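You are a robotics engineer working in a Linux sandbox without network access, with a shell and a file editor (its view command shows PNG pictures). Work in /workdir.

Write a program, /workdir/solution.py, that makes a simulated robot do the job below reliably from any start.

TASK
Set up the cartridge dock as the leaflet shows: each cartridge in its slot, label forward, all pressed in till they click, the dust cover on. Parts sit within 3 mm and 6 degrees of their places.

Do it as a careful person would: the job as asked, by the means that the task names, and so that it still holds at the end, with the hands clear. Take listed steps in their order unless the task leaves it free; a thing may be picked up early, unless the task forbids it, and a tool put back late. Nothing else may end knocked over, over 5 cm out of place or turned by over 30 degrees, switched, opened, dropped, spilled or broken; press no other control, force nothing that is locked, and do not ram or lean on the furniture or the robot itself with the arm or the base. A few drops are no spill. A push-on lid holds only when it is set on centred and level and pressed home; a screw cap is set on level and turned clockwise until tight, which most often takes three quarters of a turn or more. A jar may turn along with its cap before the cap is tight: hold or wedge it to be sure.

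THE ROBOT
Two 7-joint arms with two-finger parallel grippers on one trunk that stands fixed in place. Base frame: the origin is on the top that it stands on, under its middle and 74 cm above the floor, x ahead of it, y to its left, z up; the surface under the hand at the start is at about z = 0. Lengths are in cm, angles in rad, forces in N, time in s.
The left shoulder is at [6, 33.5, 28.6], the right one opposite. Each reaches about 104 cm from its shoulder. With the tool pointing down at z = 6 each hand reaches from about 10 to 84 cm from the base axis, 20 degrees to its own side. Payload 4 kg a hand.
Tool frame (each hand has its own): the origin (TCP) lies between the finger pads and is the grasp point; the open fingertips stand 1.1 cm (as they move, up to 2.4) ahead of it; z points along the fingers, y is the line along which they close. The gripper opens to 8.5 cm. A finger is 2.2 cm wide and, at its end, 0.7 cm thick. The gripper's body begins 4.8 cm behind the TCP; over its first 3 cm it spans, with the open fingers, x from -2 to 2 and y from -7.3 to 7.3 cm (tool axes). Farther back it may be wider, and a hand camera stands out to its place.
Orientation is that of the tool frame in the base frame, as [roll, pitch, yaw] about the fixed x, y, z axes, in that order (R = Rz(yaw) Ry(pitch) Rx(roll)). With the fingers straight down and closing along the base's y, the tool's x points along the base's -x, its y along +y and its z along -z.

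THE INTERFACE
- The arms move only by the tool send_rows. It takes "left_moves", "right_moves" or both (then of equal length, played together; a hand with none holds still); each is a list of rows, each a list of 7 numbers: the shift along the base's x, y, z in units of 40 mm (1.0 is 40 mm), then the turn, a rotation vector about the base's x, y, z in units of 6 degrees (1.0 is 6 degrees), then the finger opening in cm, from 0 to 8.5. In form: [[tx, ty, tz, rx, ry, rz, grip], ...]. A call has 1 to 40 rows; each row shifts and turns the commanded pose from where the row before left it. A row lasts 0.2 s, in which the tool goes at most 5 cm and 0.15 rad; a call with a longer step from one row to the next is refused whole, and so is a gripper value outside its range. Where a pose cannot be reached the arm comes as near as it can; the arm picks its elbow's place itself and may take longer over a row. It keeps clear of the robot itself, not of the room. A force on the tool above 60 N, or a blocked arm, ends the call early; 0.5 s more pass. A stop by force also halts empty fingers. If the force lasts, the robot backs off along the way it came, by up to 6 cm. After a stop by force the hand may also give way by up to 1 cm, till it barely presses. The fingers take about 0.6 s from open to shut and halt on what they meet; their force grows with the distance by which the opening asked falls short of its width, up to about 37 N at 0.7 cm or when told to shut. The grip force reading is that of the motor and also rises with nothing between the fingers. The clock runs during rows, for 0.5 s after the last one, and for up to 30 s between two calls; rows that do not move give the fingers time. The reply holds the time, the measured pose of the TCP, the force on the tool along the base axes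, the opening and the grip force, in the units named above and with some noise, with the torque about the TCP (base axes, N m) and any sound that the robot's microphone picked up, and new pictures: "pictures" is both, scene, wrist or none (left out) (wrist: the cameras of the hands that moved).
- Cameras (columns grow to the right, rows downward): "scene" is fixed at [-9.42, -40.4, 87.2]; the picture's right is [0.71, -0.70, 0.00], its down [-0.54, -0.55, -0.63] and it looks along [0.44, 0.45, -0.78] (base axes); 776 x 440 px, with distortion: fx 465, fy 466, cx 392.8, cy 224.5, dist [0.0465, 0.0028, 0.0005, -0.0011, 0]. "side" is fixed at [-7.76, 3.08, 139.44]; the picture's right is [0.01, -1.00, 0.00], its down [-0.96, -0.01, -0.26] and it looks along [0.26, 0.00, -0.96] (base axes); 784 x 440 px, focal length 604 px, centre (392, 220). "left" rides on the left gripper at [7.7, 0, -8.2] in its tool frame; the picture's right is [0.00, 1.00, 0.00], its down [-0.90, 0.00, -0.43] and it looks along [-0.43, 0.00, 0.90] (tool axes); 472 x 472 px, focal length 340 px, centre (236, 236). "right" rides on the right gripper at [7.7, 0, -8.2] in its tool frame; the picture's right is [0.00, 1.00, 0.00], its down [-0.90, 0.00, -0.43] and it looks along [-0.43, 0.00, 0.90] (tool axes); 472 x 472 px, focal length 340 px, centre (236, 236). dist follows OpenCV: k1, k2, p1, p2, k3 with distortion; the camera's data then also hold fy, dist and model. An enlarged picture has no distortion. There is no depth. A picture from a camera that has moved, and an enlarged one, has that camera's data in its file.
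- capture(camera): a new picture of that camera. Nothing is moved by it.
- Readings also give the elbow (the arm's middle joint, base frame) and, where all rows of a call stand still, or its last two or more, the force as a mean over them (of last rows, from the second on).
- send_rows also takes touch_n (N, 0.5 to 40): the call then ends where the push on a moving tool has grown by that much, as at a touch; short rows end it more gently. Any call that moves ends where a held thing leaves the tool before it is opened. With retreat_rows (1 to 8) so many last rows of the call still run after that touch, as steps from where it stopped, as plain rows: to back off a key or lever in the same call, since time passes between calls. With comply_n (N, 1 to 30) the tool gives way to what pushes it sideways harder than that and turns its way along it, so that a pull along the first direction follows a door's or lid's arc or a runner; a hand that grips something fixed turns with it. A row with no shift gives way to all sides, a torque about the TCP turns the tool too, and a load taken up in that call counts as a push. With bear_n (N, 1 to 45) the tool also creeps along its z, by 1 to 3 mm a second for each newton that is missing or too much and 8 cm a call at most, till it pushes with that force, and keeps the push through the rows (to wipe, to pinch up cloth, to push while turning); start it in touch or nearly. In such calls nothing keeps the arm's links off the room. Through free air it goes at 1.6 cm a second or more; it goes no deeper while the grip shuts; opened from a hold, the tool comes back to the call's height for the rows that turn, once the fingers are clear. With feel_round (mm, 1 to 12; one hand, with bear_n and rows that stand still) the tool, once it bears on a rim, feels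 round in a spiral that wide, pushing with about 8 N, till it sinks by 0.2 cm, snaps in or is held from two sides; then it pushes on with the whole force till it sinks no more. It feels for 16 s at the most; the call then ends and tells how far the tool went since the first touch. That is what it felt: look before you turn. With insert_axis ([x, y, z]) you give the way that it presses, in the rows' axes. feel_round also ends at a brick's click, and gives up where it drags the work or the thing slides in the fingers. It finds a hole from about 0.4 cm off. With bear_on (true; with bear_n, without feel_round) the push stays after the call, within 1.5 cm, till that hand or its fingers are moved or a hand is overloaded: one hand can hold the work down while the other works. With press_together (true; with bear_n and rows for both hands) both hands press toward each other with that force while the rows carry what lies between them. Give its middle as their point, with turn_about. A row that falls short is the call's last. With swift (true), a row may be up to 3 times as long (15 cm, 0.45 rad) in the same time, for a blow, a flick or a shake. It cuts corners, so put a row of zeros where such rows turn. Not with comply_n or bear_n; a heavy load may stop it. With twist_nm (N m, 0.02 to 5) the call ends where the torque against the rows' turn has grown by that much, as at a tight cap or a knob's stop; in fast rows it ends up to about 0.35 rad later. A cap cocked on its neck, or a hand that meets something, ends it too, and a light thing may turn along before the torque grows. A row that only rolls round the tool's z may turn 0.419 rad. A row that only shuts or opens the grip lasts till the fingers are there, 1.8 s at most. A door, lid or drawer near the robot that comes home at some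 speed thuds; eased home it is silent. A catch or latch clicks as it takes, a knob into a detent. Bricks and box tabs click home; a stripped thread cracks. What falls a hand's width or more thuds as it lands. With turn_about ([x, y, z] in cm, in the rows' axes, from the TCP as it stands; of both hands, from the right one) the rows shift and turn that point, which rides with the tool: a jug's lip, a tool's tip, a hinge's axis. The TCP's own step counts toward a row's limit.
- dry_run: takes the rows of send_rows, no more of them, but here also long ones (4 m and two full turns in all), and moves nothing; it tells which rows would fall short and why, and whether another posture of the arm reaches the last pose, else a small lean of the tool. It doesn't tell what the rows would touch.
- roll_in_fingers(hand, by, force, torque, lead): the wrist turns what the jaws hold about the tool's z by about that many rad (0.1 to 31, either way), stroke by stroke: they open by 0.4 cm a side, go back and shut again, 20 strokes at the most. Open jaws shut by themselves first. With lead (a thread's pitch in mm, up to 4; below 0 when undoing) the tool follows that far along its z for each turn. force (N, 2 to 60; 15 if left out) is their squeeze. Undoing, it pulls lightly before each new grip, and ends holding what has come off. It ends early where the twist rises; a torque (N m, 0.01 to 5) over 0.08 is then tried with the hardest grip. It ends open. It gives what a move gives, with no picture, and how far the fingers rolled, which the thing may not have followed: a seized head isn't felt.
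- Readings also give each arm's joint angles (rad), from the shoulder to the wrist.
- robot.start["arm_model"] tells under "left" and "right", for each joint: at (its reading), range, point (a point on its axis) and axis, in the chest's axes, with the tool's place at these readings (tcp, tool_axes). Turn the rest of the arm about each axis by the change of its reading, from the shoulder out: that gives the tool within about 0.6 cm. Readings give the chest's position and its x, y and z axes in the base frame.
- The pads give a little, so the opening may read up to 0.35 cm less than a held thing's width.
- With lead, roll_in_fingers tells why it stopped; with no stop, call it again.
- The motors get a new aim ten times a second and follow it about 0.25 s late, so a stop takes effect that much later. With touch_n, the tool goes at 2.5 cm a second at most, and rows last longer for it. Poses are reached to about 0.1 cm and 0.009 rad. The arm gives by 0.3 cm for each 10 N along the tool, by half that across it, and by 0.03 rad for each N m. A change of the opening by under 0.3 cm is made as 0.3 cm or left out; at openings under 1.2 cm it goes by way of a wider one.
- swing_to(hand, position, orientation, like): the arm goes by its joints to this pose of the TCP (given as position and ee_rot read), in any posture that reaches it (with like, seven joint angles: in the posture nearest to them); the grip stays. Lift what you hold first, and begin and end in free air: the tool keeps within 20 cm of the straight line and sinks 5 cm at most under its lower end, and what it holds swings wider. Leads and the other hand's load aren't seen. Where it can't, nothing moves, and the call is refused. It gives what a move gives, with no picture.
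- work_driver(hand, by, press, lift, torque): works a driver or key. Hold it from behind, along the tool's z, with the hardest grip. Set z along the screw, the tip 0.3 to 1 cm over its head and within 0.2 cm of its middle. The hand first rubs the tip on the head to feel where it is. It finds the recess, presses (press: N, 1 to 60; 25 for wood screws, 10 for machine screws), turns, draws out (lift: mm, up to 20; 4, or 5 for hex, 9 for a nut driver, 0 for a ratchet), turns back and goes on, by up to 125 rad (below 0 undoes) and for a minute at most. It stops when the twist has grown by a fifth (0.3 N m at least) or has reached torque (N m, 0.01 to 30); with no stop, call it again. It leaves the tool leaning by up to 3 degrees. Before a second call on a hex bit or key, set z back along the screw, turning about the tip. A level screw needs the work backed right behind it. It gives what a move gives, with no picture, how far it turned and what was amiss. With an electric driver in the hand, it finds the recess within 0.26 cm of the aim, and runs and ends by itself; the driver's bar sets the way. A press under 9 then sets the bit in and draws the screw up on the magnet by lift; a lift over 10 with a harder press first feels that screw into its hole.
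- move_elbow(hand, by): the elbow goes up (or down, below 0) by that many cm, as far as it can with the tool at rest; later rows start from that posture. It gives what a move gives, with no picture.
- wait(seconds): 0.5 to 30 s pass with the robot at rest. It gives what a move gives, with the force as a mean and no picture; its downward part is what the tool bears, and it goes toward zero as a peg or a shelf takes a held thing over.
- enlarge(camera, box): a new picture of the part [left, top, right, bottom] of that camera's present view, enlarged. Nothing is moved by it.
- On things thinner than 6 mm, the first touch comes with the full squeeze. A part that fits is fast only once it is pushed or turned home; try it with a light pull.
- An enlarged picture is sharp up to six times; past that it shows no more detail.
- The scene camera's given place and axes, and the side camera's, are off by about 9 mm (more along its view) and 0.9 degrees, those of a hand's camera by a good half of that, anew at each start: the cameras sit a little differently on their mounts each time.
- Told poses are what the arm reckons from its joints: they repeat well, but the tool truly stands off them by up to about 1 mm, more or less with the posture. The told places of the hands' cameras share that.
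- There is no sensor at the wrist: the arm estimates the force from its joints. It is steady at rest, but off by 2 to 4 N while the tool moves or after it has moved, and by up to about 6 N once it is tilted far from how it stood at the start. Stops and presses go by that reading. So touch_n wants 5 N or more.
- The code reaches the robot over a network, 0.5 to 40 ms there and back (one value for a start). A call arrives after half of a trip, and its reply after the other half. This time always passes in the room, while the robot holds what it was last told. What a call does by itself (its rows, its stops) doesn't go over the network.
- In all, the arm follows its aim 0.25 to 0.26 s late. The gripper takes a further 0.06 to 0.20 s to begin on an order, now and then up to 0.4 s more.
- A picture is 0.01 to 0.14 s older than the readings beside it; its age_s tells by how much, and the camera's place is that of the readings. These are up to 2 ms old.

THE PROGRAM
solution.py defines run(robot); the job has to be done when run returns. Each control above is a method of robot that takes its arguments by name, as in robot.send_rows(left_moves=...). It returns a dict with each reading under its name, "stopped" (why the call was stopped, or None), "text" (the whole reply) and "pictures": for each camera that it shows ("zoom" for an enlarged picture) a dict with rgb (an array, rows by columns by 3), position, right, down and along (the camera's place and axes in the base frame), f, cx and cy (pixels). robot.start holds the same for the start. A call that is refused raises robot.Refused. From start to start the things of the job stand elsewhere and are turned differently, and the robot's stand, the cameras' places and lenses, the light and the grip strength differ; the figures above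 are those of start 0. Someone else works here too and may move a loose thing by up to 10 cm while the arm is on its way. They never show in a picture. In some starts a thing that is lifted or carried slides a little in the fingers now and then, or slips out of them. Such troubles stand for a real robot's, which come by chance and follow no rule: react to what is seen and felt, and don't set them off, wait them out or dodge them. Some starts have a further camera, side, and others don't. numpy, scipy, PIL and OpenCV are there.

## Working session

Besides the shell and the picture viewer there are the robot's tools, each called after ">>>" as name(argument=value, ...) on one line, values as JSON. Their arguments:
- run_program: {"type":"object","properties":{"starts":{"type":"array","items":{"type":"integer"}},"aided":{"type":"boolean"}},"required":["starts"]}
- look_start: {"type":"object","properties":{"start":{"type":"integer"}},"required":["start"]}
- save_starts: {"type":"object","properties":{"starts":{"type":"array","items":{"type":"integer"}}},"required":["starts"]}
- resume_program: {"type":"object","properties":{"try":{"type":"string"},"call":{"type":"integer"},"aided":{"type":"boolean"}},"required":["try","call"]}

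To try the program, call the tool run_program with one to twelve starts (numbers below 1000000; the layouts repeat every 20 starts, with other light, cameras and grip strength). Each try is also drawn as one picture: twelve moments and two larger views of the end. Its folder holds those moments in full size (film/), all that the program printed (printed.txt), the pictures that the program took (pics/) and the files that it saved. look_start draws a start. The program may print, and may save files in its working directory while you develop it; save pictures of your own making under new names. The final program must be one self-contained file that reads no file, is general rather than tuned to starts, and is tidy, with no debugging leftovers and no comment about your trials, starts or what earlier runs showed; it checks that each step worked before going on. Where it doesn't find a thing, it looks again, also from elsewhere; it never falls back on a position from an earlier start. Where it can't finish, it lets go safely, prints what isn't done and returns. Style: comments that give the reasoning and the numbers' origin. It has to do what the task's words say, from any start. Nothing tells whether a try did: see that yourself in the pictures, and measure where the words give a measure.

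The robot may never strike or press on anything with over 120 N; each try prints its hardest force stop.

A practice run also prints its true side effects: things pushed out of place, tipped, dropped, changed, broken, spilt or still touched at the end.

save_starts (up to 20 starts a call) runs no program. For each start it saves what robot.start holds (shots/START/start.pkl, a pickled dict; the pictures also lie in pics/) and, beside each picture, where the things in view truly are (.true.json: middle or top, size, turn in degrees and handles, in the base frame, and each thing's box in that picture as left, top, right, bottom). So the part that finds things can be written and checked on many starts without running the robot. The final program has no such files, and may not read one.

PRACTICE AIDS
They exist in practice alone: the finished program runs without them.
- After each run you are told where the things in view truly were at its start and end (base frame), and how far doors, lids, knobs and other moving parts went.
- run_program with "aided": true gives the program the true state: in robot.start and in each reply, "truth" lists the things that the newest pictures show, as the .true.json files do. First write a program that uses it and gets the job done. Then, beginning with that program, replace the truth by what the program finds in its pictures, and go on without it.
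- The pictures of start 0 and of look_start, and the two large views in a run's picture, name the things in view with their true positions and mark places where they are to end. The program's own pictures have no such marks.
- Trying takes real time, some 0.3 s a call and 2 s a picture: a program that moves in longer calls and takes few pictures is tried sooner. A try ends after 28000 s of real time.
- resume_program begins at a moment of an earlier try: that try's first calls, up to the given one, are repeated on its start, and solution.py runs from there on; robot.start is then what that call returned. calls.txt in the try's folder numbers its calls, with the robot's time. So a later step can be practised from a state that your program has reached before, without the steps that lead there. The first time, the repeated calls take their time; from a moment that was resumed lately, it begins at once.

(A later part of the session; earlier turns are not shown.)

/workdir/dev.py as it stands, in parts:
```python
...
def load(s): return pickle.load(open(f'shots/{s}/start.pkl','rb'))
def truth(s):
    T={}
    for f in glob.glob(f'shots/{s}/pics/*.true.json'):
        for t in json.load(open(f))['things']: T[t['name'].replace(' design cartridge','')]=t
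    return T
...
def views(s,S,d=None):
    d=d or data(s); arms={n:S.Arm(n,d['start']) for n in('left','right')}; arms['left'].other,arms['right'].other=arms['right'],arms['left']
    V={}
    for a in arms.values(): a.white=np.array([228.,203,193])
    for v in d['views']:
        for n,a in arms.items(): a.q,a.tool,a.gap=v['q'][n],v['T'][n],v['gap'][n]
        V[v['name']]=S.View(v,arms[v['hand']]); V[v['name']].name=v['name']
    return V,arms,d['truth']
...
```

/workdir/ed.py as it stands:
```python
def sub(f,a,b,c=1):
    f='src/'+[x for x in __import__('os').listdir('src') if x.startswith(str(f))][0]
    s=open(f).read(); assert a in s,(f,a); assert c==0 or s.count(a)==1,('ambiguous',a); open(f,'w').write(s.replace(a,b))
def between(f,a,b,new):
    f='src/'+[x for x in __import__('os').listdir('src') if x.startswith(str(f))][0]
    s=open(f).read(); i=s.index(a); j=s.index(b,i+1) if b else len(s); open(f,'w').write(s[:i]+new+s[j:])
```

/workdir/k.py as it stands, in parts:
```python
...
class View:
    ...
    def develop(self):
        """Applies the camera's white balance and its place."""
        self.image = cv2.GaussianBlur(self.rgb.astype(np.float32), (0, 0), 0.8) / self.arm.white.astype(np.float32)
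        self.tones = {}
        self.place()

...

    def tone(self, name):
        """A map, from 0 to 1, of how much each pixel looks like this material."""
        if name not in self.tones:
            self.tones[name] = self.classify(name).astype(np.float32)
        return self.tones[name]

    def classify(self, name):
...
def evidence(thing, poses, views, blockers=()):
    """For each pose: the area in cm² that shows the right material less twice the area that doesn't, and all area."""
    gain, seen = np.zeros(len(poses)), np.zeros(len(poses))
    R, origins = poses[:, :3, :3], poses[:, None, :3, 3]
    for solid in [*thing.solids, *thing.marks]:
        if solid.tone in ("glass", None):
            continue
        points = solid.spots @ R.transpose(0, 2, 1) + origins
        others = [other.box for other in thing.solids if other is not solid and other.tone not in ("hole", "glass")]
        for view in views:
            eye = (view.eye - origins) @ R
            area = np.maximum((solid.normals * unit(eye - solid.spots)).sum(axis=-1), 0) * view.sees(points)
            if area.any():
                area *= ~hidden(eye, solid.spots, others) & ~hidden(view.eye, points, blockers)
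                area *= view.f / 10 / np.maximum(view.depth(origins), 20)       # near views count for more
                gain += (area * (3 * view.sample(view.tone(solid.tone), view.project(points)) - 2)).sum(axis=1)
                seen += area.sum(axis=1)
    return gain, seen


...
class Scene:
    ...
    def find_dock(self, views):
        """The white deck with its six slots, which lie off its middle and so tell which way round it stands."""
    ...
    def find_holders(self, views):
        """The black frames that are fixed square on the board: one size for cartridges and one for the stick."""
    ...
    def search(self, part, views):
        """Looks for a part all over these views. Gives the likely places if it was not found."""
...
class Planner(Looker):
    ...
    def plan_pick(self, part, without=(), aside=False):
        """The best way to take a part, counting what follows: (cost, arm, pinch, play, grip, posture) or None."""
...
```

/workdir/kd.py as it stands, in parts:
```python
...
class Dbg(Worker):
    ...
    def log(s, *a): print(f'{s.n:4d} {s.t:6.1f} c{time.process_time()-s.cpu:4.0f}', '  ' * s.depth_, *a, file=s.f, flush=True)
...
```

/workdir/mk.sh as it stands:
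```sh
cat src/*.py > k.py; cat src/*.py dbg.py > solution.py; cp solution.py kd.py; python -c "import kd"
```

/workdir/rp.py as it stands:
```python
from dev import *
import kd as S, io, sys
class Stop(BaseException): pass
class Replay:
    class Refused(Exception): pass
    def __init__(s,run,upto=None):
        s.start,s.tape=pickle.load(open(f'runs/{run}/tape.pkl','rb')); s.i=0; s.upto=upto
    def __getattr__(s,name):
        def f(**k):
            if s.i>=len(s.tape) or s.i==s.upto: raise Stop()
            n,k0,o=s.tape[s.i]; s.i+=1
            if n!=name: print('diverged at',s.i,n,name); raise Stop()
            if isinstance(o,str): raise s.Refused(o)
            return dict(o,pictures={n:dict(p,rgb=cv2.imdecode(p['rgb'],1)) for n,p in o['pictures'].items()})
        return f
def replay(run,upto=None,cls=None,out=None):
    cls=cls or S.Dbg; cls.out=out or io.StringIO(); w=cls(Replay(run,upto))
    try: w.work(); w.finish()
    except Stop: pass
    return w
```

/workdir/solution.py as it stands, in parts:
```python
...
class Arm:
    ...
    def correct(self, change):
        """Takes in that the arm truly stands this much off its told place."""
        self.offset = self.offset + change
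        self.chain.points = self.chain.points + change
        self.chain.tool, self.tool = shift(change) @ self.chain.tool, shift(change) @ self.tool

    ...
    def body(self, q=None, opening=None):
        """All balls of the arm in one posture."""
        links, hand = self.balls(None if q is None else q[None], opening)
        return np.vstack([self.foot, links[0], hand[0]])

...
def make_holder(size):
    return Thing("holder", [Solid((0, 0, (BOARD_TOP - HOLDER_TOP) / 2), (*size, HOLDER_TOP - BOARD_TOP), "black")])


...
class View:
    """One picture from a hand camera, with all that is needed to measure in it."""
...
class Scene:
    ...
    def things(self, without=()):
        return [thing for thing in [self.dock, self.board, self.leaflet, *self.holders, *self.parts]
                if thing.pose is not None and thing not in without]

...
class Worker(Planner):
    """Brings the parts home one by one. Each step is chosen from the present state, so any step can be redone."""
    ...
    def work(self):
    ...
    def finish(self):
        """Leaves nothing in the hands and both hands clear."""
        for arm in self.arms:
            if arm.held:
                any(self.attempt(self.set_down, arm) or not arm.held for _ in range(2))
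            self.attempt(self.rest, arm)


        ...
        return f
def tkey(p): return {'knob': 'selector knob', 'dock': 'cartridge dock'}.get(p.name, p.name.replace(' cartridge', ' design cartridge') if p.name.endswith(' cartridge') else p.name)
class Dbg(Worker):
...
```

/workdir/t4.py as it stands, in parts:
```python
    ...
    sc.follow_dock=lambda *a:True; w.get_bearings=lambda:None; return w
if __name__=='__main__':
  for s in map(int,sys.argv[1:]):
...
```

```bash
cd /workdir; ls -la runs/014_start21 runs/014_start20; free -m; cat > lg.sh <<'E'
grep -v "confirm ->\|  gap \|FEEL\|REFUSED\|posture differs\|SETBACK in \(take\|insert\|hand_over\)\|  recover$" runs/$1/log.txt | sed 's/stopped in row//; s/send_rows //; s/it sank and bears again, or is held from two sides; the comm[a-z ]*/sank/; s/the force on the tool changed by as much as was asked[a-z; ]*/touch/; s/ cartridge//g' | cut -c1-${2:-200}
E
sh lg.sh 014_start20
```

```text
runs/014_start20:
total 53184
drwxr-xr-x  4 agent agent     4096 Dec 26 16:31 .
drwxr-xr-x 44 agent agent     4096 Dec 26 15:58 ..
-rw-r--r--  1 agent agent    16194 Jan  1  1970 calls.txt
drwxr-xr-x  2 agent agent     4096 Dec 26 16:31 film
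-rw-r--r--  1 agent agent  1349719 Jan  1  1970 film.png
-rw-r--r--  1 agent agent    21428 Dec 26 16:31 log.txt
drwxr-xr-x  2 agent agent    12288 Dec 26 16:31 pics
-rw-r--r--  1 agent agent       65 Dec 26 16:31 printed.txt
-rw-r--r--  1 agent agent   103167 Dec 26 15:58 solution.py
-rw-r--r--  1 agent agent 52927513 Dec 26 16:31 tape.pkl

runs/014_start21:
total 132
drwxr-xr-x  4 agent agent   4096 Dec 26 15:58 .
drwxr-xr-x 44 agent agent   4096 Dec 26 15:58 ..
drwxr-xr-x  2 agent agent  12288 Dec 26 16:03 .link
-rw-r--r--  1 agent agent   3980 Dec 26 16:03 log.txt
drwxr-xr-x  2 agent agent   4096 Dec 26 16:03 pics
-rw-r--r--  1 agent agent      0 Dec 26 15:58 printed.txt
-rw-r--r--  1 agent agent 103167 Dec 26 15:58 solution.py
               total        used        free      shared  buff/cache   available
Mem:            3984         338        3558          13         311        3646
Swap:              0           0           0
   0    0.0 c   0  get_bearings
   0    0.0 c   0    survey
  50   78.9 c  16  dock err [-0.08, 0.06] yaw 0.2/-90.0 [[-0.05, -0.1, 0.0], [0.05, 0.1, 0.0]] 7 unfound [] leaflet True
  50   78.9 c  16  locate purple
  59  104.3 c  17  locate -> true [23.7, 35.4, 1.7] t90 err [-0.1, 0.05, 0.1] t-0.5 y0.0
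  60  110.7 c  17  take right purple w4.2 play1.2 tilt1 area0.79
  74  131.2 c  18  hand_over right
  77  139.7 c  18    take left purple w1.6 play1.2 tilt52 area1.00
  82  146.7 c  18      measure_grip -> slid [0.21 2.63]  true [31.7, -20.5, 15.4] t51 err [0.02, -0.01, 0.04] t1.3 y-2.0 =>  [0.03, 0.22, 0.06] t-0.7 y-2.0
  85  150.2 c  18      measure_grip -> slid [0.17 2.5 ]  true [31.7, -20.5, 15.4] t51 err [0.03, 0.22, 0.06] t-0.7 y-2.0 =>  [-0.01, 0.07, -0.02] t1.2 y-2.0
  91  160.4 c  18  insert left
  99  178.0 c  19      measure_grip -> slid [0.3  0.25]  true [38.2, 16.0, 13.5] t0 err [-0.01, -0.16, 0.18] t0.2 y-0.0 =>  [-0.01, 0.08, -0.02] t0.2 y-0.0
 107  194.3 c  20    press left
 108  198.2 c  20      !!  2 (left hand): sank['heard: snap'] [([-0.0, 2.0, 2.0], 1.6), ([2.0, 1.0, 0.0], 8.48)]
 110  201.0 c  20      let_go off dock [0.12 0.46]
 110  201.0 c  20  locate yellow
 120  215.7 c  21  locate -> true [34.9, -14.0, 1.7] t90 err [0.05, 0.15, 0.03] t0.0 y-0.2
 120  215.7 c  23  take right yellow w4.2 play1.2 tilt1 area0.32
 132  235.2 c  23  hand_over right
 134  241.7 c  23    take left yellow w1.6 play1.2 tilt52 area1.00
 138  248.2 c  23      measure_grip -> slid [0.3  1.18]  true [38.3, -15.9, 15.4] t52 err [0.22, -0.13, 0.08] t0.3 y0.8 =>  [0.08, 0.08, -0.11] t-0.6 y0.8
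 141  251.7 c  23      measure_grip -> slid [0. 0.] same true [38.3, -15.9, 15.4] t52 err [0.08, 0.08, -0.11] t-0.6 y0.8 =>  [0.08, 0.08, -0.11] t-0.6 y0.8
Setback: the yellow does not show plainly in the right hand.
 143  254.7 c  24  hand_over right
 146  261.1 c  24    take left yellow w1.6 play1.2 tilt52 area1.00
 150  268.6 c  24      measure_grip -> slid [0.16 1.52]  true [38.5, -16.1, 15.5] t53 err [0.05, 0.12, -0.07] t-1.2 y0.0 =>  [0.18, 0.1, -0.15] t-0.0 y0.0
 153  272.9 c  24      measure_grip -> slid [0. 0.] same true [38.5, -16.1, 15.5] t53 err [0.18, 0.1, -0.15] t-0.0 y0.0 =>  [0.18, 0.1, -0.15] t-0.0 y0.0
Setback: the yellow does not show plainly in the right hand.
 155  275.8 c  24  set_down right
 161  291.5 c  24    !!  11 (right hand): touch[] [([1.0, 2.0, -0.0], 2.8), ([0.0, 0.0, 1.0], 4.2)]
 163  294.3 c  24    let_go off dock [31.1  93.94]
 163  294.3 c  24  locate yellow
 173  310.8 c  26  locate -> true [34.4, -19.9, 1.7] t90 err [0.0, 0.03, -0.06] t1.0 y0.0
 173  310.8 c  27  take right yellow w4.2 play1.2 tilt2 area0.53
 185  328.9 c  78  hand_over right
 187  333.8 c  78    take left yellow w1.6 play1.2 tilt45 area1.00
 192  342.4 c  78      measure_grip -> slid [0.31 0.04]  true [38.0, -16.5, 15.4] t45 err [-0.01, -0.0, -0.01] t-0.1 y0.0 =>  [-0.01, -0.22, -0.22] t-0.1 y0.0
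 195  347.0 c  78      measure_grip -> slid [0.39 0.18]  true [38.0, -16.5, 15.4] t45 err [-0.01, -0.22, -0.22] t-0.1 y0.0 =>  [-0.01, 0.08, 0.02] t0.0 y0.0
 201  359.1 c  78  insert left
 210  379.8 c  80      measure_grip -> slid [0.13 0.24]  true [38.2, 10.5, 13.6] t0 err [-0.05, -0.06, 0.14] t0.1 y-0.1 =>  [-0.05, -0.02, 0.02] t0.3 y-0.1
 218  396.0 c  80    press left
 219  399.9 c  80      !!  2 (left hand): sank['heard: snap'] [([0.0, 2.0, 1.0], 1.6), ([-1.0, 1.0, 1.0], 8.48)]
 221  403.4 c  80      let_go off dock [0.07 0.51]
 221  403.4 c  80  locate green
 231  417.2 c  82  locate -> true [28.4, 23.4, 1.7] t90 err [-0.12, 0.07, 0.1] t-0.9 y0.8
 231  417.2 c  82  locate blue
 250  449.5 c  85  locate -> true [12.3, 18.7, 0.8] t90 err [-0.07, 0.02, 0.1] t-1.0 y0.2
 252  459.0 c  86  take right green w4.2 play1.2 tilt3 area0.79
 266  481.3 c  86  hand_over right
 268  490.9 c  86    take left green w1.6 play1.2 tilt52 area1.00
 273  498.8 c  87      measure_grip -> slid [0.26 0.24]  true [37.7, -16.6, 15.2] t53 err [0.07, 0.1, 0.22] t-0.7 y-0.9 =>  [0.06, 0.36, 0.21] t-0.9 y-0.9
 276  502.8 c  87      measure_grip -> slid [0.15 0.37]  true [37.7, -16.6, 15.2] t53 err [0.07, 0.35, 0.21] t-0.9 y-0.9 =>  [0.02, 0.25, 0.12] t-0.6 y-0.9
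 282  514.2 c  87  insert left
 290  533.8 c  88      measure_grip -> slid [0.38 0.38]  true [38.2, 5.1, 13.5] t1 err [-0.01, -0.12, 0.23] t-0.7 y0.0 =>  [-0.01, -0.02, -0.13] t-0.7 y0.0
 297  546.7 c  89    press left
 298  550.8 c  89      !!  2 (left hand): sank['heard: snap'] [([1.0, 0.0, 1.0], 1.6), ([1.0, 1.0, -0.0], 8.48)]
 300  554.3 c  89      let_go off dock [0.15 0.82]
 300  554.3 c  89  locate red
 310  571.4 c  90  locate -> true [25.2, -20.5, 1.7] t90 err [-0.07, 0.07, -0.04] t0.6 y0.5
 311  576.9 c  91  take left red w4.2 play1.2 tilt1 area0.48
 324  599.7 c  92  hand_over left
 326  606.6 c  92    take right red w1.6 play1.2 tilt52 area1.00
 331  614.4 c  92      measure_grip -> slid [0.27 1.66]  true [37.7, -15.5, 15.5] t54 err [-0.01, -0.0, -0.01] t-1.6 y1.0 =>  [0.13, -0.18, 0.13] t-0.3 y1.0
 334  618.4 c  92      measure_grip -> slid [0.03 0.37]  true [37.7, -15.5, 15.5] t54 err [0.13, -0.18, 0.13] t-0.3 y1.0 =>  [0.16, -0.19, 0.13] t-0.6 y1.0
 341  633.8 c  92  insert right
 364  674.1 c  94      measure_grip -> slid [0.31 1.04]  true [33.7, 15.5, 13.4] t1 err [-0.08, 0.35, 0.31] t-0.9 y0.3 =>  [-0.08, 0.16, 0.05] t-0.1 y0.3
 372  691.6 c  95    press right
 373  695.9 c  95      !!  2 (right hand): it sank and bears again, or is held from two sides; the com ['heard: snap'] [([1.0, 1.0, -1.0], 8.48), ([-1.0, 0.0, 1.0], 1.6)]
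 375  699.0 c  95      let_go off dock [0.06 0.42]
 375  699.0 c  95  locate blue
 388  726.9 c  97  locate -> true [12.3, 18.7, 0.8] t90 err [-0.05, 0.01, 0.1] t-0.9 y0.2
 391  737.7 c  98  take right blue w4.2 play1.2 tilt3 area0.48
 404  758.1 c  99  hand_over right
 409  768.8 c  99    take left blue w1.6 play1.2 tilt45 area1.00
 414  777.8 c  99      measure_grip -> slid [0.33 2.42]  true [38.0, -16.7, 15.4] t44 err [0.01, 0.21, 0.01] t0.9 y-0.8 =>  [0.01, -0.05, -0.18] t-1.6 y-0.8
 417  782.0 c  99      measure_grip -> slid [0.08 1.42]  true [38.0, -16.7, 15.4] t44 err [0.01, -0.05, -0.19] t-1.5 y-0.8 =>  [0.01, -0.04, -0.1] t-0.1 y-0.8
 423  793.0 c 100  insert left
 430  807.9 c 100      measure_grip -> slid [0.32 0.59]  true [33.6, 10.6, 13.9] t0 err [0.01, -0.08, -0.17] t0.1 y0.3 =>  [0.01, -0.08, 0.14] t0.6 y0.3
 437  819.8 c 101    press left
 438  823.8 c 101      !!  2 (left hand): sank['heard: snap'] [([2.0, 2.0, 0.0], 1.6), ([0.0, 2.0, -2.0], 8.48)]
 440  826.9 c 101      let_go off dock [0.2  0.61]
 440  826.9 c 101  locate orange
 450  844.0 c 102  locate -> true [17.3, -1.6, 1.7] t90 err [-0.06, 0.04, 0.08] t-0.1 y0.3
 450  844.0 c 104  take right orange w4.2 play1.2 tilt1 area0.48
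 459  860.1 c 104    !!  6 (right hand): touch[] [([0.0, 1.0, -0.0], 2.8), ([0.0, 0.0, 1.0], 5.4)]
Setback: the right hand fell 0.3 cm short ( 6 (right hand): touch's line, as far along as the tool got).
 461  863.7 c 104  locate orange
 471  876.0 c 106  locate -> true [17.3, -1.6, 1.7] t90 err [-0.07, 0.05, -0.06] t0.9 y0.5
 471  876.0 c 107  take right orange w4.2 play1.2 tilt1 area0.32
 483  895.9 c 107  hand_over right
 485  904.5 c 107    take left orange w1.6 play1.2 tilt52 area1.00
 489  912.4 c 108      measure_grip -> slid [0.07 0.24]  true [38.5, -16.2, 15.5] t52 err [0.04, 0.22, -0.03] t0.3 y0.1 =>  [0.05, 0.17, 0.03] t0.5 y0.1
 492  916.4 c 108      measure_grip -> slid [0.07 1.23]  true [38.5, -16.2, 15.5] t52 err [0.05, 0.17, 0.03] t0.5 y0.0 =>  [0.11, 0.12, 0.06] t1.4 y0.0
 499  929.7 c 108  insert left
 506  943.2 c 109      measure_grip -> slid [0.18 0.73]  true [33.5, 4.9, 13.7] t1 err [0.05, 0.11, 0.01] t-0.9 y0.1 =>  [0.05, -0.02, 0.13] t-0.3 y0.1
 513  955.3 c 109    press left
 514  959.3 c 109      !!  2 (left hand): sank['heard: snap'] [([1.0, -0.0, 2.0], 1.6), ([-0.0, 0.0, 1.0], 8.48)]
 516  962.8 c 109      let_go off dock [0.14 0.39]
 516  962.8 c 109  locate link stick
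 526  976.9 c 110  locate -> true [22.0, 8.0, 3.2] t0 err [-0.13, 0.01, 0.04] t0.7 y0.9
 526  976.9 c 110  take left link stick w0.9 play1.2 tilt1 area0.91
 538  995.5 c 110  insert left
 544 1010.8 c 111      measure_grip -> slid [0. 0.] same true [38.9, -1.4, 13.2] t1 err [-0.01, 0.0, 0.01] t-0.6 y-0.1 =>  [-0.01, 0.0, 0.01] t-0.6 y-0.1
 547 1014.9 c 111      measure_grip -> slid [0. 0.] same true [38.9, -1.4, 13.2] t1 err [-0.02, 0.0, 0.02] t-0.6 y-0.1 =>  [-0.02, 0.0, 0.02] t-0.6 y-0.1
 554 1029.5 c 111    press left
 555 1034.3 c 111      !!  2 (left hand): sank['heard: snap'] [([2.0, 2.0, 3.0], 0.88), ([-0.0, 2.0, -1.0], 8.48)]
 557 1037.5 c 111      let_go off dock [0.31 0.87]
 557 1037.5 c 111  locate knob
 570 1063.5 c 112  locate -> true [20.1, -30.5, 0.9] t0 err [0.05, 0.01, 0.0] t0.9 y0.0
 571 1074.8 c 120  take left knob w2.8 play1.2 tilt1 area0.62
 585 1097.8 c 121  insert left
 589 1105.8 c 121      measure_grip -> slid [0. 0.] same true [33.2, -1.1, 13.5] t0 err [-0.05, 0.04, -0.19] t0.1 y0.0 =>  [-0.05, 0.04, -0.19] t0.1 y0.0
 594 1121.8 c 122      measure_grip -> slid [0. 0.] same true [33.2, -1.1, 13.5] t0 err [-0.05, 0.04, -0.19] t0.1 y0.0 =>  [-0.05, 0.04, -0.19] t0.1 y0.0
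 601 1135.6 c 122    press left
 602 1140.0 c 122      !!  2 (left hand): sank['heard: snap'] [([0.0, 1.0, 3.0], 2.72), ([0.0, -1.0, -2.0], 8.48)]
 604 1143.4 c 122      let_go off dock [0.28 0.36]
 604 1143.4 c 122  check_dock
 614 1157.1 c 123    SETBACK in check_dock the green is not in its place 
Setback: the green is not in its place.
 615 1159.3 c 123  locate green
 624 1169.8 c 125  locate -> true [38.3, 5.0, 5.7] t0 err [-0.17, -0.05, 0.12] t0.9 y0.4
 624 1169.8 c 125  take left green w1.6 play1.2 tilt1 area1.00
 634 1185.2 c 125  press left
 635 1202.5 c 125    SETBACK in press the green did not go home: 0.2 cm proud true [38.3, 5.0, 5.7] t2 err [0.02, -0.1, 0.19] t0.4 y-0.3
Setback: the green did not go home: 0.2 cm proud.
 637 1206.1 c 125    !! None ['heard: pop'] [([0.0, 1.0, -0.0], 1.6), ([-0.0, -1.0, -2.0], 8.48)]
 637 1206.1 c 125  insert left
 642 1217.6 c 126      measure_grip -> slid [0.29 0.33]  true [38.2, 5.2, 13.5] t1 err [-0.03, -0.12, 0.17] t-1.0 y-0.0 =>  [-0.03, 0.11, -0.01] t-0.7 y-0.0
 649 1231.4 c 127    press left
 650 1235.3 c 127      !!  2 (left hand): sank['heard: snap'] [([0.0, 2.0, 3.0], 1.6), ([1.0, 1.0, 0.0], 8.48)]
 652 1238.5 c 127      let_go off dock [0.1 0.3]
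 652 1238.5 c 127  check_dock
 662 1251.7 c 127    SETBACK in check_dock the green is not in its place 
Setback: the green is not in its place.
 663 1253.9 c 127  locate green
 672 1264.2 c 129  locate -> true [38.6, 5.2, 5.7] t1 err [-0.16, 0.01, 0.08] t0.2 y0.2
 672 1264.2 c 129  take left green w1.6 play1.2 tilt1 area1.00
 682 1279.7 c 129  press left
 685 1300.5 c 129    let_go off dock [0.05 1.65]
 685 1300.5 c 129  check_dock
 695 1314.2 c 130    SETBACK in check_dock the green is not in its place 
Setback: the green is not in its place.
 696 1316.3 c 130  locate green
 705 1326.7 c 131  locate -> true [38.4, 5.2, 5.7] t1 err [-0.05, -0.07, 0.4] t0.3 y0.3
 706 1332.7 c 132  take right green w1.6 play1.2 tilt1 area1.00
 717 1350.0 c 132  press right
 718 1367.3 c 132    SETBACK in press the green did not go home: 0.4 cm proud true [38.5, 5.1, 5.7] t2 err [-0.08, 0.21, 0.44] t-0.1 y0.0
Setback: the green did not go home: 0.4 cm proud.
 720 1370.8 c 132    !! None ['heard: pop'] [([-0.0, 1.0, 0.0], 8.53), ([-0.0, -0.0, 0.0], 1.6)]
 720 1370.8 c 132  insert right
 725 1380.8 c 133      measure_grip -> slid [0.42 0.1 ]  true [38.3, 5.0, 13.2] t0 err [-0.03, 0.16, 0.48] t0.2 y-0.0 =>  [-0.03, 0.0, 0.08] t0.2 y-0.0
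 732 1394.2 c 133    press right
 733 1398.0 c 133      !!  2 (right hand): it sank and bears again, or is held from two sides; the com ['heard: snap'] [([0.0, 1.0, 1.0], 8.53), ([-3.0, -2.0, 2.0], 1.6)]
 735 1401.1 c 133      let_go off dock [0.11 1.37]
 735 1401.1 c 133  check_dock
 746 1418.8 c 134  locate dust cover
 755 1432.2 c 135  locate -> true [39.8, 39.5, 4.3] t0 err [-0.14, 0.01, -0.12] t1.2 y0.1
 755 1432.2 c 135  take left dust cover w1.4 play1.2 tilt1 area0.67
 767 1450.4 c 135  insert left
 775 1465.3 c 136      measure_grip -> slid [0. 0.] same true [36.2, 9.8, 15.9] t1 err [0.04, 0.01, -0.17] t-0.8 y0.0 =>  [0.04, 0.01, -0.17] t-0.8 y0.0
 780 1476.7 c 137      measure_grip -> slid [0.04 0.08]  true [36.2, 9.8, 15.9] t0 err [0.04, 0.01, -0.17] t0.2 y0.0 =>  [0.04, 0.04, -0.19] t0.2 y0.0
 787 1489.3 c 137    press left
 788 1497.0 c 137      !!  2 (left hand): sank[] [([0.0, 0.0, -2.0], 1.4), ([-1.0, 2.0, -1.0], 8.53)]
 790 1500.2 c 137      let_go off dock [0.25 0.74]
 790 1500.2 c 137  check_dock
 800 1516.1 c 137  finish
```

```bash
cd /workdir && sh lg.sh 014_start24 | grep -v "measure_grip\|  locate [a-z]\| insert \| press \| hand_over\|take .*w1.6\|let_go" | cut -c1-170; echo; sh lg.sh 014_start22 | awk '$1<520 || /^Setback/' | grep -A0 "^Setback\|SETBACK" | head -9
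```

```text
   0    0.0 c   0  get_bearings
   0    0.0 c   0    survey
  49   83.1 c  13  dock err [-0.01, 0.02] yaw 0.1/-90.0 [[0.05, -0.02, 0.0], [-0.05, 0.02, 0.0]] 6 unfound [] leaflet True
  59  110.5 c  16  locate -> true [23.3, 24.3, 1.7] t90 err [0.03, 0.08, 0.01] t-1.8 y-0.3
  60  117.8 c  17  take right purple w4.2 play1.2 tilt3 area0.42
 108  207.8 c  20      !!  2 (left hand): sank['heard: snap'] [([-0.0, 3.0, 2.0], 1.59), ([2.0, 1.0, -2.0], 8.48)]
 120  227.6 c  21  locate -> true [34.5, -31.1, 1.7] t90 err [-0.05, -0.01, -0.05] t1.1 y-0.2
 120  227.6 c  21  take right yellow w4.2 play1.2 tilt2 area0.48
 160  298.2 c  23      !!  2 (left hand): sank['heard: snap'] [([1.0, -1.0, 1.0], 1.59), ([3.0, 1.0, -2.0], 8.48)]
 172  314.2 c  25  locate -> true [30.2, 24.4, 1.7] t90 err [0.01, 0.09, 0.05] t-0.9 y0.8
 173  319.4 c  25  take right green w4.2 play1.2 tilt2 area0.48
Setback: the green slipped out of the right hand.
 207  376.9 c  88  locate -> true [30.2, 24.5, 1.7] t90 err [0.02, 0.04, 0.04] t-0.4 y0.6
 208  381.8 c  88  take right green w4.2 play1.2 tilt1 area0.63
 256  488.1 c  94      !!  2 (left hand): sank['heard: snap'] [([-1.0, 2.0, 2.0], 1.59), ([2.0, -1.0, -1.0], 8.48)]
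 270  512.2 c  96  locate -> true [18.0, -23.3, 1.7] t90 err [-0.01, 0.0, -0.04] t-0.5 y-0.1
 271  517.4 c  96  take left red w4.2 play1.2 tilt1 area0.63
 316  607.4 c  99      !!  2 (right hand): it sank and bears again, or is held from two sides; the com ['heard: snap'] [([-1.0, 0.0, 0.0], 8.48), ([2.0, -1.0, 0.0], 1.59)
 329  633.4 c 101  locate -> true [21.6, 19.1, 3.7] t0 err [-0.0, 0.02, -0.02] t0.9 y-0.6
 356  686.5 c 102      !!  2 (right hand): it sank and bears again, or is held from two sides; the com ['heard: snap'] [([-1.0, 1.0, -0.0], 8.48), ([2.0, 1.0, -0.0], 1.59
 368  702.7 c 104  locate -> true [18.5, -3.1, 1.7] t90 err [0.03, 0.05, -0.05] t1.3 y0.1
 368  702.7 c 105  take right orange w5.6 play1.2 tilt14 area0.41
Setback: the orange slipped out of the left hand.
 423  804.5 c 111  locate -> true [25.6, -0.5, 2.2] t100 err [-0.0, -0.01, -0.02] t-2.3 y0.3
 423  804.5 c 111  take right orange w4.2 play1.2 tilt7 area0.70
 467  895.7 c 114      !!  2 (left hand): sank['heard: snap'] [([0.0, -0.0, 2.0], 1.59), ([2.0, -0.0, -0.0], 8.48)]
 480  920.5 c 115  locate -> true [21.7, -2.0, 3.2] t9 err [0.01, 0.0, -0.0] t0.1 y0.6
 482  931.0 c 115  take left link stick w0.9 play1.2 tilt9 area0.91
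 514 1003.9 c 118      !!  2 (left hand): sank['heard: snap'] [([1.0, -0.0, 2.0], 0.88), ([2.0, 2.0, -1.0], 8.48)]
 529 1035.3 c 119  locate -> true [17.5, -33.3, 1.8] t0 err [0.0, 0.01, -0.09] t1.7 y0.0
 530 1041.5 c 122  take left knob w2.8 play1.2 tilt2 area0.62
Setback: the knob did not go home: -0.4 cm proud.
 583 1167.3 c 128      !!  2 (left hand): sank['heard: snap'] [([1.0, -0.0, 1.0], 2.72), ([2.0, -0.0, 0.0], 8.48)]
 585 1170.5 c 128  check_dock
 596 1189.3 c 129    SETBACK in check_dock the purple is not in its place 
Setback: the purple is not in its place.
 609 1211.8 c 131  locate -> true [38.2, 5.9, 5.7] t1 err [0.0, 0.0, -0.08] t-0.1 y0.3
Setback: the purple did not go home: -0.1 cm proud.
 623 1252.9 c 131    !! None ['heard: pop'] [([1.0, 0.0, 1.0], 1.59), ([2.0, 3.0, -2.0], 8.48)]
 636 1279.5 c 133      !!  2 (left hand): sank['heard: snap'] [([-0.0, 0.0, 3.0], 1.59), ([5.0, 1.0, -3.0], 8.48)]
 638 1282.7 c 133  check_dock
 660 1322.6 c 134  locate -> true [41.0, 20.5, 4.3] t0 err [0.01, -0.02, -0.11] t1.3 y-0.2
 660 1322.6 c 135  take left dust cover w1.4 play1.2 tilt1 area0.67
Setback: the dust cover slipped out of the left hand.
 673 1343.6 c 135  check_dock
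 705 1395.0 c 138  locate -> true [41.7, 20.1, 4.3] t0 err [0.01, -0.02, -0.11] t0.7 y0.1
 705 1395.0 c 138  take left dust cover w1.4 play1.2 tilt1 area0.67
 731 1449.4 c 140      !!  2 (left hand): sank[] [([0.0, -1.0, 2.0], 1.4), ([3.0, 1.0, -1.0], 8.48)]
 733 1452.5 c 140  check_dock
 743 1469.8 c 140  finish

 167  287.5 c  26      SETBACK in look_at_grip the left hand fell 4.7 cm short (None) true [38.3, 10.6, 13.5] t1 err [0.0, -0.18, 0.19] t-0.9 y-0.1
Setback: the left hand fell 4.7 cm short (None).
--
Setback: the green slipped out of the left hand.
--
Setback: the red slipped out of the right hand.
--
Setback: the link stick did not go home: 1.4 cm proud.
Setback: the knob slipped out of the left hand.
```

```bash
cd /workdir && sh lg.sh 014_start22 | sed -n '/locate knob/,$p' | head -48 | cut -c1-190
```

```text
 554 1069.6 c 114  locate knob
 564 1084.8 c 115  locate -> true [19.2, -25.8, 1.5] t29 err [0.04, -0.04, -0.1] t0.3 y0.0
 565 1099.4 c 124  take left knob w2.8 play1.2 tilt14 area0.62
 579 1121.9 c 125  insert left
Setback: the knob slipped out of the left hand.
 580 1125.3 c 125  locate knob
 602 1168.8 c 127  locate -> true [20.5, -30.6, 0.9] t180 err [-0.0, -0.07, -0.06] t-2.6 y0.0
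 603 1183.8 c 138  take left knob w2.8 play1.2 tilt3 area0.62
 616 1205.2 c 142  hand_over left
 620 1219.0 c 143    take right knob w2.8 play1.2 tilt90 area0.62
 624 1226.6 c 143      measure_grip -> slid [0. 0.] same true [35.1, -0.1, 21.1] t89 err [-0.14, 0.12, -0.09] t0.9 y0.0 =>  [-0.14, 0.12, -0.09] t0.9 y0.0
Setback: the knob does not show plainly in the left hand.
 626 1229.5 c 146  hand_over left
 628 1241.7 c 146    take right knob w2.8 play1.2 tilt90 area0.62
 631 1248.3 c 146      measure_grip -> slid [0. 0.] same true [35.1, -0.1, 20.9] t90 err [-0.13, 0.09, 0.08] t-0.1 y0.0 =>  [-0.13, 0.09, 0.08] t-0.1 y0.0
Setback: the knob does not show plainly in the left hand.
 633 1251.2 c 146  set_down left
 638 1269.7 c 147    !!  11 (left hand): touch[] [([-2.0, -0.0, 3.0], 2.67), ([-1.0, -3.0, -2.0], 3.95)]
 640 1273.2 c 147    let_go off dock [ 47.17 179.88]
 640 1273.2 c 147  locate knob
 650 1286.7 c 147  locate -> at [34.2, 45.8, 0.9]
 650 1286.7 c 161  take left knob w2.8 play1.2 tilt2 area0.62
 662 1319.3 c 165  hand_over left
 664 1330.8 c 165    take right knob w2.8 play1.2 tilt90 area0.62
 667 1336.3 c 165      measure_grip -> slid [0. 0.] same true [35.0, 0.0, 21.0] t89 err [-0.01, 0.02, 0.01] t1.1 y0.0 =>  [-0.01, 0.02, 0.01] t1.1 y0.0
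Setback: the knob does not show plainly in the left hand.
 669 1339.2 c 168  hand_over left
 671 1347.5 c 168    take right knob w2.8 play1.2 tilt90 area0.62
 674 1353.0 c 168      measure_grip -> slid [0. 0.] same true [35.0, 0.0, 21.0] t89 err [-0.01, 0.02, 0.01] t1.1 y0.0 =>  [-0.01, 0.02, 0.01] t1.1 y0.0
Setback: the knob does not show plainly in the left hand.
 676 1355.9 c 168  set_down left
 683 1378.2 c 169    !!  11 (left hand): touch[] [([-0.0, -2.0, 4.0], 2.75), ([-1.0, -2.0, -1.0], 3.95)]
 685 1382.4 c 169    let_go off dock [ 47.31 179.79]
 685 1382.4 c 169  locate knob
 695 1396.3 c 170  locate -> true [34.1, 46.1, 0.9] t180 err [0.02, -0.02, 0.04] t-0.2 y0.0
 695 1396.3 c 183  take left knob w2.8 play1.2 tilt0 area0.62
 707 1427.1 c 186  hand_over left
 711 1439.2 c 186    take right knob w2.8 play1.2 tilt90 area0.62
 714 1444.7 c 187      measure_grip -> slid [0. 0.] same true [35.0, 0.0, 20.9] t90 err [-0.04, 0.03, 0.13] t0.1 y0.0 =>  [-0.04, 0.03, 0.13] t0.1 y0.0
Setback: the knob does not show plainly in the left hand.
 716 1447.6 c 189  hand_over left
 718 1455.8 c 189    take right knob w2.8 play1.2 tilt90 area0.62
 721 1461.2 c 190      measure_grip -> slid [0. 0.] same true [35.0, 0.0, 20.9] t90 err [-0.04, 0.03, 0.13] t0.1 y0.0 =>  [-0.04, 0.03, 0.13] t0.1 y0.0
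Setback: the knob does not show plainly in the left hand.
 723 1464.1 c 190  set_down left
 730 1483.1 c 190    let_go off dock [ 47.3  179.85]
 730 1483.1 c 190  locate knob
 740 1496.9 c 191  locate -> at [34.0, 46.0, 0.9]
```

```bash
cd /workdir && cat > mg.py <<'E'
import re,sys,glob,numpy as np
rows=[]
for f in sorted(sum([glob.glob(f'runs/{a}*/log.txt') for a in sys.argv[1:]],[])):
    ctx=''
    for l in open(f):
        m=re.search(r'  (take|insert) (left|right) ?(\w+)?',l)
        if m: ctx=m.group(1); part=m.group(3) or part
        m=re.search(r'measure_grip -> slid \[(.*?)\] (same)? true.*err (\[.*?\]) t(\S+) y(\S+) =>  (\[.*?\]) t(\S+) y',l)
        if m:
            a=np.linalg.norm(eval(m.group(3))); b=np.linalg.norm(eval(m.group(6))); ta,tb=abs(float(m.group(4))),abs(float(m.group(7)))
            rows.append((ctx,part,bool(m.group(2)),a,ta,b,tb))
            if max(a,b)>.48 or max(ta,tb)>2.8: print(f[5:16],l[:5],ctx,part,m.group(2) or '',f'{a:.2f} {ta} => {b:.2f} {tb}')
for ctx in('take','insert'):
  for kind in ('cart','link','knob','dust'):
    r=[x for x in rows if x[0]==ctx and (x[1] if x[1] in('link','knob','dust') else 'cart')==kind]
    if r: A=np.array([x[3:] for x in r]); print(ctx,kind,len(r),'unseen',sum(x[2] for x in r),'median',np.median(A,0).round(2),'p90',np.percentile(A,90,axis=0).round(2))
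E
python mg.py 014; grep -B12 -A3 "fell 4.7" runs/014_start22/log.txt | cut -c1-220 | head -18; grep -B8 -A12 "Setback: the link stick did" runs/014_start22/log.txt | cut -c1-220;  grep -B8 -A8 "Setback: the knob did" runs/014_start24/log.txt | cut -c1-220
```

```text
014_start20  725  insert green  0.51 0.2 => 0.09 0.2
014_start22   95  take purple  0.66 1.0 => 0.33 0.3
014_start22  462  take orange  0.31 3.1 => 0.16 0.8
014_start24   81  take purple  0.22 0.9 => 0.74 0.3
014_start24   84  take purple  0.74 0.3 => 0.79 0.4
014_start24  100  insert purple  0.74 0.0 => 0.10 0.5
014_start24  229  take green  0.36 0.0 => 0.13 3.0
014_start24  232  take green  0.14 3.0 => 0.19 1.8
014_start24  291  take red  0.58 5.9 => 0.12 2.1
014_start24  443  take orange  0.27 3.0 => 0.21 4.2
014_start24  446  take orange  0.21 4.2 => 0.15 3.2
014_start24  571  insert knob same 0.48 0.7 => 0.48 0.7
014_start24  575  insert knob same 0.48 0.7 => 0.48 0.7
014_start29  137  take yellow  0.43 0.1 => 0.70 0.1
014_start29  140  take yellow  0.70 0.1 => 0.70 0.6
014_start29  156  insert yellow  1.03 0.1 => 0.13 0.2
take cart 56 unseen 4 median [0.21 0.55 0.18 0.5 ] p90 [0.42 1.85 0.41 2.35]
take knob 12 unseen 12 median [0.13 0.1  0.13 0.1 ] p90 [0.17 1.1  0.17 1.1 ]
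insert cart 27 unseen 0 median [0.21 0.2  0.11 0.4 ] p90 [0.49 0.9  0.18 0.74]
insert link 8 unseen 8 median [0.09 0.2  0.09 0.2 ] p90 [0.11 0.6  0.11 0.6 ]
insert knob 6 unseen 6 median [0.24 0.7  0.24 0.7 ] p90 [0.48 0.9  0.48 0.9 ]
insert dust 3 unseen 1 median [0.17 0.8  0.17 0.2 ] p90 [0.35 0.88 0.19 0.68]
 138  240.2 c  25  hand_over left
 140  244.8 c  25    take right yellow cartridge w1.6 play1.2 tilt52 area1.00
 145  251.9 c  25      measure_grip -> slid [0.22 0.13]  true [37.8, -15.7, 15.5] t53 err [-0.12, 0.12, -0.02] t-0.6 y-1.1 =>  [0.01, -0.02, 0.09] t-0.5 y-1.1
 148  255.4 c  25      measure_grip -> slid [0.12 3.84]  true [37.8, -15.7, 15.5] t53 err [0.01, -0.01, 0.09] t-0.5 y-1.1 =>  [-0.06, -0.06, 0.23] t2.5 y-1.1
 151  259.4 c  25       gap 1.68 force [ 1.3 -1.9 -0.8]
 155  268.6 c  25  insert right
 159  283.5 c  26      posture differs [-0.24  0.   -0.25 -0.   -0.01  0.    0.  ]
 160  283.5 c  26      REFUSED swing_to was refused: it found no way there; nothing moved
 161  283.5 c  26      REFUSED swing_to was refused: it found no way there; nothing moved
 163  285.1 c  26      REFUSED swing_to was refused: it found no way there; nothing moved
 165  286.7 c  26      REFUSED swing_to was refused: it found no way there; nothing moved
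 166  286.7 c  26      REFUSED swing_to was refused: it found no way there; nothing moved
 167  287.5 c  26      SETBACK in look_at_grip the left hand fell 4.7 cm short (None) true [38.3, 10.6, 13.5] t1 err [0.0, -0.18, 0.19] t-0.9 y-0.1
 167  287.5 c  26    SETBACK in insert the left hand fell 4.7 cm short (None) true [38.3, 10.6, 13.5] t1 err [0.0, -0.18, 0.19] t-0.9 y-0.1
Setback: the left hand fell 4.7 cm short (None).
 167  287.5 c  26  recover
 168  289.1 c  26  insert right
 173  297.3 c  29      REFUSED swing_to was refused: it found no way there; nothing moved
 512  976.2 c 111     gap 0.93 force [-0.7 -1.8  0.5]
 514  979.4 c 111  insert right
 519  989.5 c 111      measure_grip -> slid [0. 0.] same true [39.1, -1.4, 13.1] t0 err [-0.03, -0.01, 0.08] t0.2 y-0.1 =>  [-0.03, -0.01, 0.08] t0.2 y-0.1
 522  995.0 c 111      measure_grip -> slid [0. 0.] same true [39.1, -1.4, 13.1] t0 err [-0.03, -0.02, 0.08] t0.2 y-0.1 =>  [-0.03, -0.02, 0.08] t0.2 y-0.1
 530 1010.1 c 112    press right
 531 1018.4 c 112      FEEL ['the right tool went since the first touch: [0.8, -0.3, -0.02]']
 531 1018.4 c 112      SETBACK in press the link stick did not go home: 1.4 cm proud true [39.9, -1.2, 6.6] t0 err [0.01, -0.02, 0.01] t0.2 y-0.3
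 531 1018.4 c 112    SETBACK in insert the link stick did not go home: 1.4 cm proud true [39.9, -1.2, 6.6] t0 err [0.01, -0.02, 0.01] t0.2 y-0.3
Setback: the link stick did not go home: 1.4 cm proud.
 531 1018.4 c 112  recover
 533 1021.8 c 112  insert right
 538 1030.3 c 113      measure_grip -> slid [0. 0.] same true [39.1, -0.9, 13.1] t0 err [-0.04, -0.07, 0.07] t0.2 y0.2 =>  [-0.04, -0.07, 0.07] t0.2 y0.2
 544 1045.2 c 113      measure_grip -> slid [0. 0.] same true [39.1, -0.9, 13.1] t0 err [-0.05, -0.07, 0.07] t0.2 y0.2 =>  [-0.05, -0.07, 0.07] t0.2 y0.2
 551 1058.8 c 114    press right
 552 1066.2 c 114      !! send_rows stopped in row 2 (right hand): it sank and bears again, or is held from two sides; the com ['heard: snap'] [([-1.0, -3.0, -0.0], 8.47), ([-1.0, -2.0, 0.0], 0.88)]
 552 1066.2 c 114      FEEL ['the right tool went since the first touch: [-0.3, -0.37, -1.41]']
 554 1069.6 c 114      let_go off dock [0.41 0.63]
 554 1069.6 c 114  locate knob
 564 1084.8 c 115  locate -> true [19.2, -25.8, 1.5] t29 err [0.04, -0.04, -0.1] t0.3 y0.0
 565 1099.4 c 124  take left knob w2.8 play1.2 tilt14 area0.62
 571 1110.0 c 125    confirm -> true [19.2, -25.8, 1.5] t29 err [0.03, -0.04, -0.11] t0.2 y0.0
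 544 1064.4 c 123  insert left
 548 1074.0 c 123      measure_grip -> slid [0. 0.] same true [33.2, -11.1, 13.5] t1 err [0.02, 0.08, -0.23] t-0.9 y0.0 =>  [0.02, 0.08, -0.23] t-0.9 y0.0
 550 1084.8 c 126      posture differs [-0.18  0.01 -0.18 -0.   -0.    0.    0.  ]
 555 1095.7 c 126      measure_grip -> slid [0. 0.] same true [33.2, -11.1, 13.5] t1 err [0.03, 0.08, -0.23] t-0.9 y0.0 =>  [0.03, 0.08, -0.23] t-0.9 y0.0
 562 1111.1 c 126    press left
 563 1125.6 c 126      FEEL ['the left tool went since the first touch: [-0.84, 0.28, 0.0]']
 563 1125.6 c 126      SETBACK in press the knob did not go home: -0.4 cm proud true [32.4, -11.1, 5.4] t1 err [-0.05, 0.06, -0.46] t-0.7 y0.0
 563 1125.6 c 126    SETBACK in insert the knob did not go home: -0.4 cm proud true [32.4, -11.1, 5.4] t1 err [-0.05, 0.06, -0.46] t-0.7 y0.0
Setback: the knob did not go home: -0.4 cm proud.
 563 1125.6 c 126  recover
 565 1129.0 c 127  insert left
 571 1140.8 c 128      measure_grip -> slid [0. 0.] same true [33.2, -11.1, 13.8] t1 err [0.05, 0.02, -0.48] t-0.7 y0.0 =>  [0.05, 0.02, -0.48] t-0.7 y0.0
 575 1148.0 c 128      measure_grip -> slid [0. 0.] same true [33.2, -11.1, 13.8] t1 err [0.05, 0.02, -0.48] t-0.7 y0.0 =>  [0.05, 0.02, -0.48] t-0.7 y0.0
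 582 1160.1 c 128    press left
 583 1167.3 c 128      !! send_rows stopped in row 2 (left hand): it sank and bears again, or is held from two sides; the comm ['heard: snap'] [([1.0, -0.0, 1.0], 2.72), ([2.0, -0.0, 0.0], 8.48)]
 583 1167.3 c 128      FEEL ['the left tool went since the first touch: [-0.09, -0.24, -1.09]']
 585 1170.5 c 128      let_go off dock [0.53 0.82]
```

```bash
cd /workdir && cat > ex.py <<'E'
# replays a run with its own program and stores the state at chosen steps
import sys,importlib.util,io,pickle,copy,resource
from dev import *
import rp
def module(run):
    sp=importlib.util.spec_from_file_location('old',f'runs/{run}/solution.py'); m=importlib.util.module_from_spec(sp); sp.loader.exec_module(m); return m
def rawview(v): return v.raw
def extract(run):
    O=module(run); recs=[]; views=[]
    def state(s,kind,vs,**k):
        sc=s.scene
        recs.append(dict(kind=kind,n=s.n,views=[v.id for v in vs],poses={t.name:t.pose for t in sc.things() if t.name!='holder'},holders=[(h.body.size[:2],h.pose) for h in sc.holders],
            seats={p.name:p.seat for p in sc.parts},truth=copy.deepcopy(s.truth),arms={a.name:dict(offset=a.offset,mount=a.mount,white=a.white,q=a.q,tool=a.tool,gap=a.gap,grip=a.grip,held=a.held and a.held.name,pinch=a.held and a.held.pinches.index(a.pinch)) for a in s.arms},**k))
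    class D(O.Dbg):
        def snap(s,arm):
            v=super().snap(arm); v.id=len(views); p=s.robot.tape[s.robot.i-1][2]['pictures'][arm.name]
            views.append(dict(p,hand=arm.name,n=s.n,q={a.name:a.q for a in s.arms},T={a.name:a.tool for a in s.arms},gap={a.name:a.gap for a in s.arms})); return v
        def measure_grip(s,arm,view):
            state(s,'grip',[view],part=arm.held.name,hand=arm.name,at_dock=sys._getframe(1).f_code.co_name=='look_at_grip'); return super().measure_grip(arm,view)
        def confirm(s,part,view):
            state(s,'confirm',[view]+list(part.views),part=part.name); return super().confirm(part,view)
    D.out=io.StringIO(); w=D(rp.Replay(run)); sc=w.scene
    fd=sc.follow_dock; rv=sc.review
    def follow(vs,*a): state(w,'dock',vs); return fd(vs,*a)
    def review(vs,target=None): state(w,'review',vs,target=target); return rv(vs,target)
    sc.follow_dock=follow; sc.review=review
    import contextlib
    try:
        with contextlib.redirect_stdout(D.out): w.work(); w.finish()
    except rp.Stop: pass
    pickle.dump(dict(start=w.robot.start,recs=recs,views=views),open(f'runs/{run}/states.pkl','wb'))
    print(run,len(recs),w.robot.i,len(w.robot.tape),'MB',resource.getrusage(0).ru_maxrss//1024)
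class Bot:
    class Refused(Exception): pass
    def __init__(s,st): s.start=st
_c={}
def states(run):
    if run not in _c: _c.clear(); _c[run]=pickle.load(open(f'runs/{run}/states.pkl','rb'))
    return _c[run]
def restore(S,run,r,ids=None):
    d=states(run); w=S.Worker(Bot(d['start'])); sc=w.scene; P={p.name:p for p in sc.parts}
    for t in [sc.dock,sc.board,sc.leaflet,*sc.parts]: t.pose=r['poses'].get(t.name)
    for p in sc.parts: p.seat=r['seats'][p.name]
    for size,T in r['holders']: h=S.make_holder(size); h.pose=T; sc.holders.append(h)
    for a in w.arms:
        x=r['arms'][a.name]; a.correct(x['offset']); a.mount,a.white=x['mount'],x['white']
    V=[]
    for i in r['views'] if ids is None else ids:
        v=d['views'][i]
        for a in w.arms: a.q,a.tool,a.gap=v['q'][a.name],v['T'][a.name],v['gap'][a.name]
        V.append(S.View(dict(v,rgb=cv2.imdecode(v['rgb'],1)),w.left if v['hand']=='left' else w.right))
    for a in w.arms:
        x=r['arms'][a.name]; a.q,a.tool,a.gap,a.grip=x['q'],x['tool'],x['gap'],x['grip']
        if x['held']: a.held=P[x['held']]; a.held.arm=a; a.pinch=a.held.pinches[x['pinch']]
    return w,V,P
def tkey(n): return {'knob':'selector knob','dock':'cartridge dock'}.get(n,n.replace(' cartridge',' design cartridge'))
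if __name__=='__main__':
    for run in sys.argv[1:]: extract(run)
E
ls -d runs/014_start2[024] | cut -d/ -f2 | OMP_NUM_THREADS=1 xargs -P2 -n1 python ex.py
```

```text
014_start20 91 801 801 MB 775
014_start24 84 748 748 MB 770
014_start22 93 871 871 MB 754
```

```bash
cd /workdir && python - <<'E'
from ed import *
sub(50,'        self.tones = {}\n','        self.tone.cache_clear()\n')
sub(50,'''    def tone(self, name):
        """A map, from 0 to 1, of how much each pixel looks like this material."""
        if name not in self.tones:
            self.tones[name] = self.classify(name).astype(np.float32)
        return self.tones[name]
''','''    @functools.lru_cache(maxsize=80)        # a map takes up nearly a megabyte
    def tone(self, name):
        """A map, from 0 to 1, of how much each pixel looks like this material."""
        return self.classify(name).astype(np.float32)
''')
sub(50,'        self.tone.cache_clear()\n','')
sub(70,'''        for view in views:
            view.develop()
''','''        for view in views:
            view.develop()
''')
E
sh mk.sh; cat > m4.py <<'E'
from ex import *
import k as S,time,resource,tracemalloc
run='014_start22'; d=states(run)
print(resource.getrusage(0).ru_maxrss//1024)
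for r in [r for r in d['recs'] if r['kind']=='review'][:2]:
    w,V,P=restore(S,run,r); t0=time.time(); w.scene.review(V,r['target']); print(len(V),time.time()-t0,resource.getrusage(0).ru_maxrss//1024,S.View.tone.cache_info())
tracemalloc.start(); w.scene.find_dock(V); print(tracemalloc.get_traced_memory())
tracemalloc.reset_peak(); w.scene.find_holders(V); print(tracemalloc.get_traced_memory())
tracemalloc.reset_peak(); w.scene.search(P['purple cartridge'],V); print(tracemalloc.get_traced_memory())
tracemalloc.reset_peak(); w.plan_pick(P['purple cartridge']); print(tracemalloc.get_traced_memory())
tracemalloc.reset_peak(); w.plan_pick(P['knob']); print(tracemalloc.get_traced_memory())
E
OMP_NUM_THREADS=1 python m4.py
```

```text
133
14 12.962383031845093 312 CacheInfo(hits=16383, misses=809, maxsize=80, currsize=80)
3 1.9320271015167236 322 CacheInfo(hits=18551, misses=844, maxsize=80, currsize=80)
(2674586, 45245740)
(2683037, 27298575)
(2687208, 44269556)
(2774548, 24250935)
(2813620, 8759328)
```

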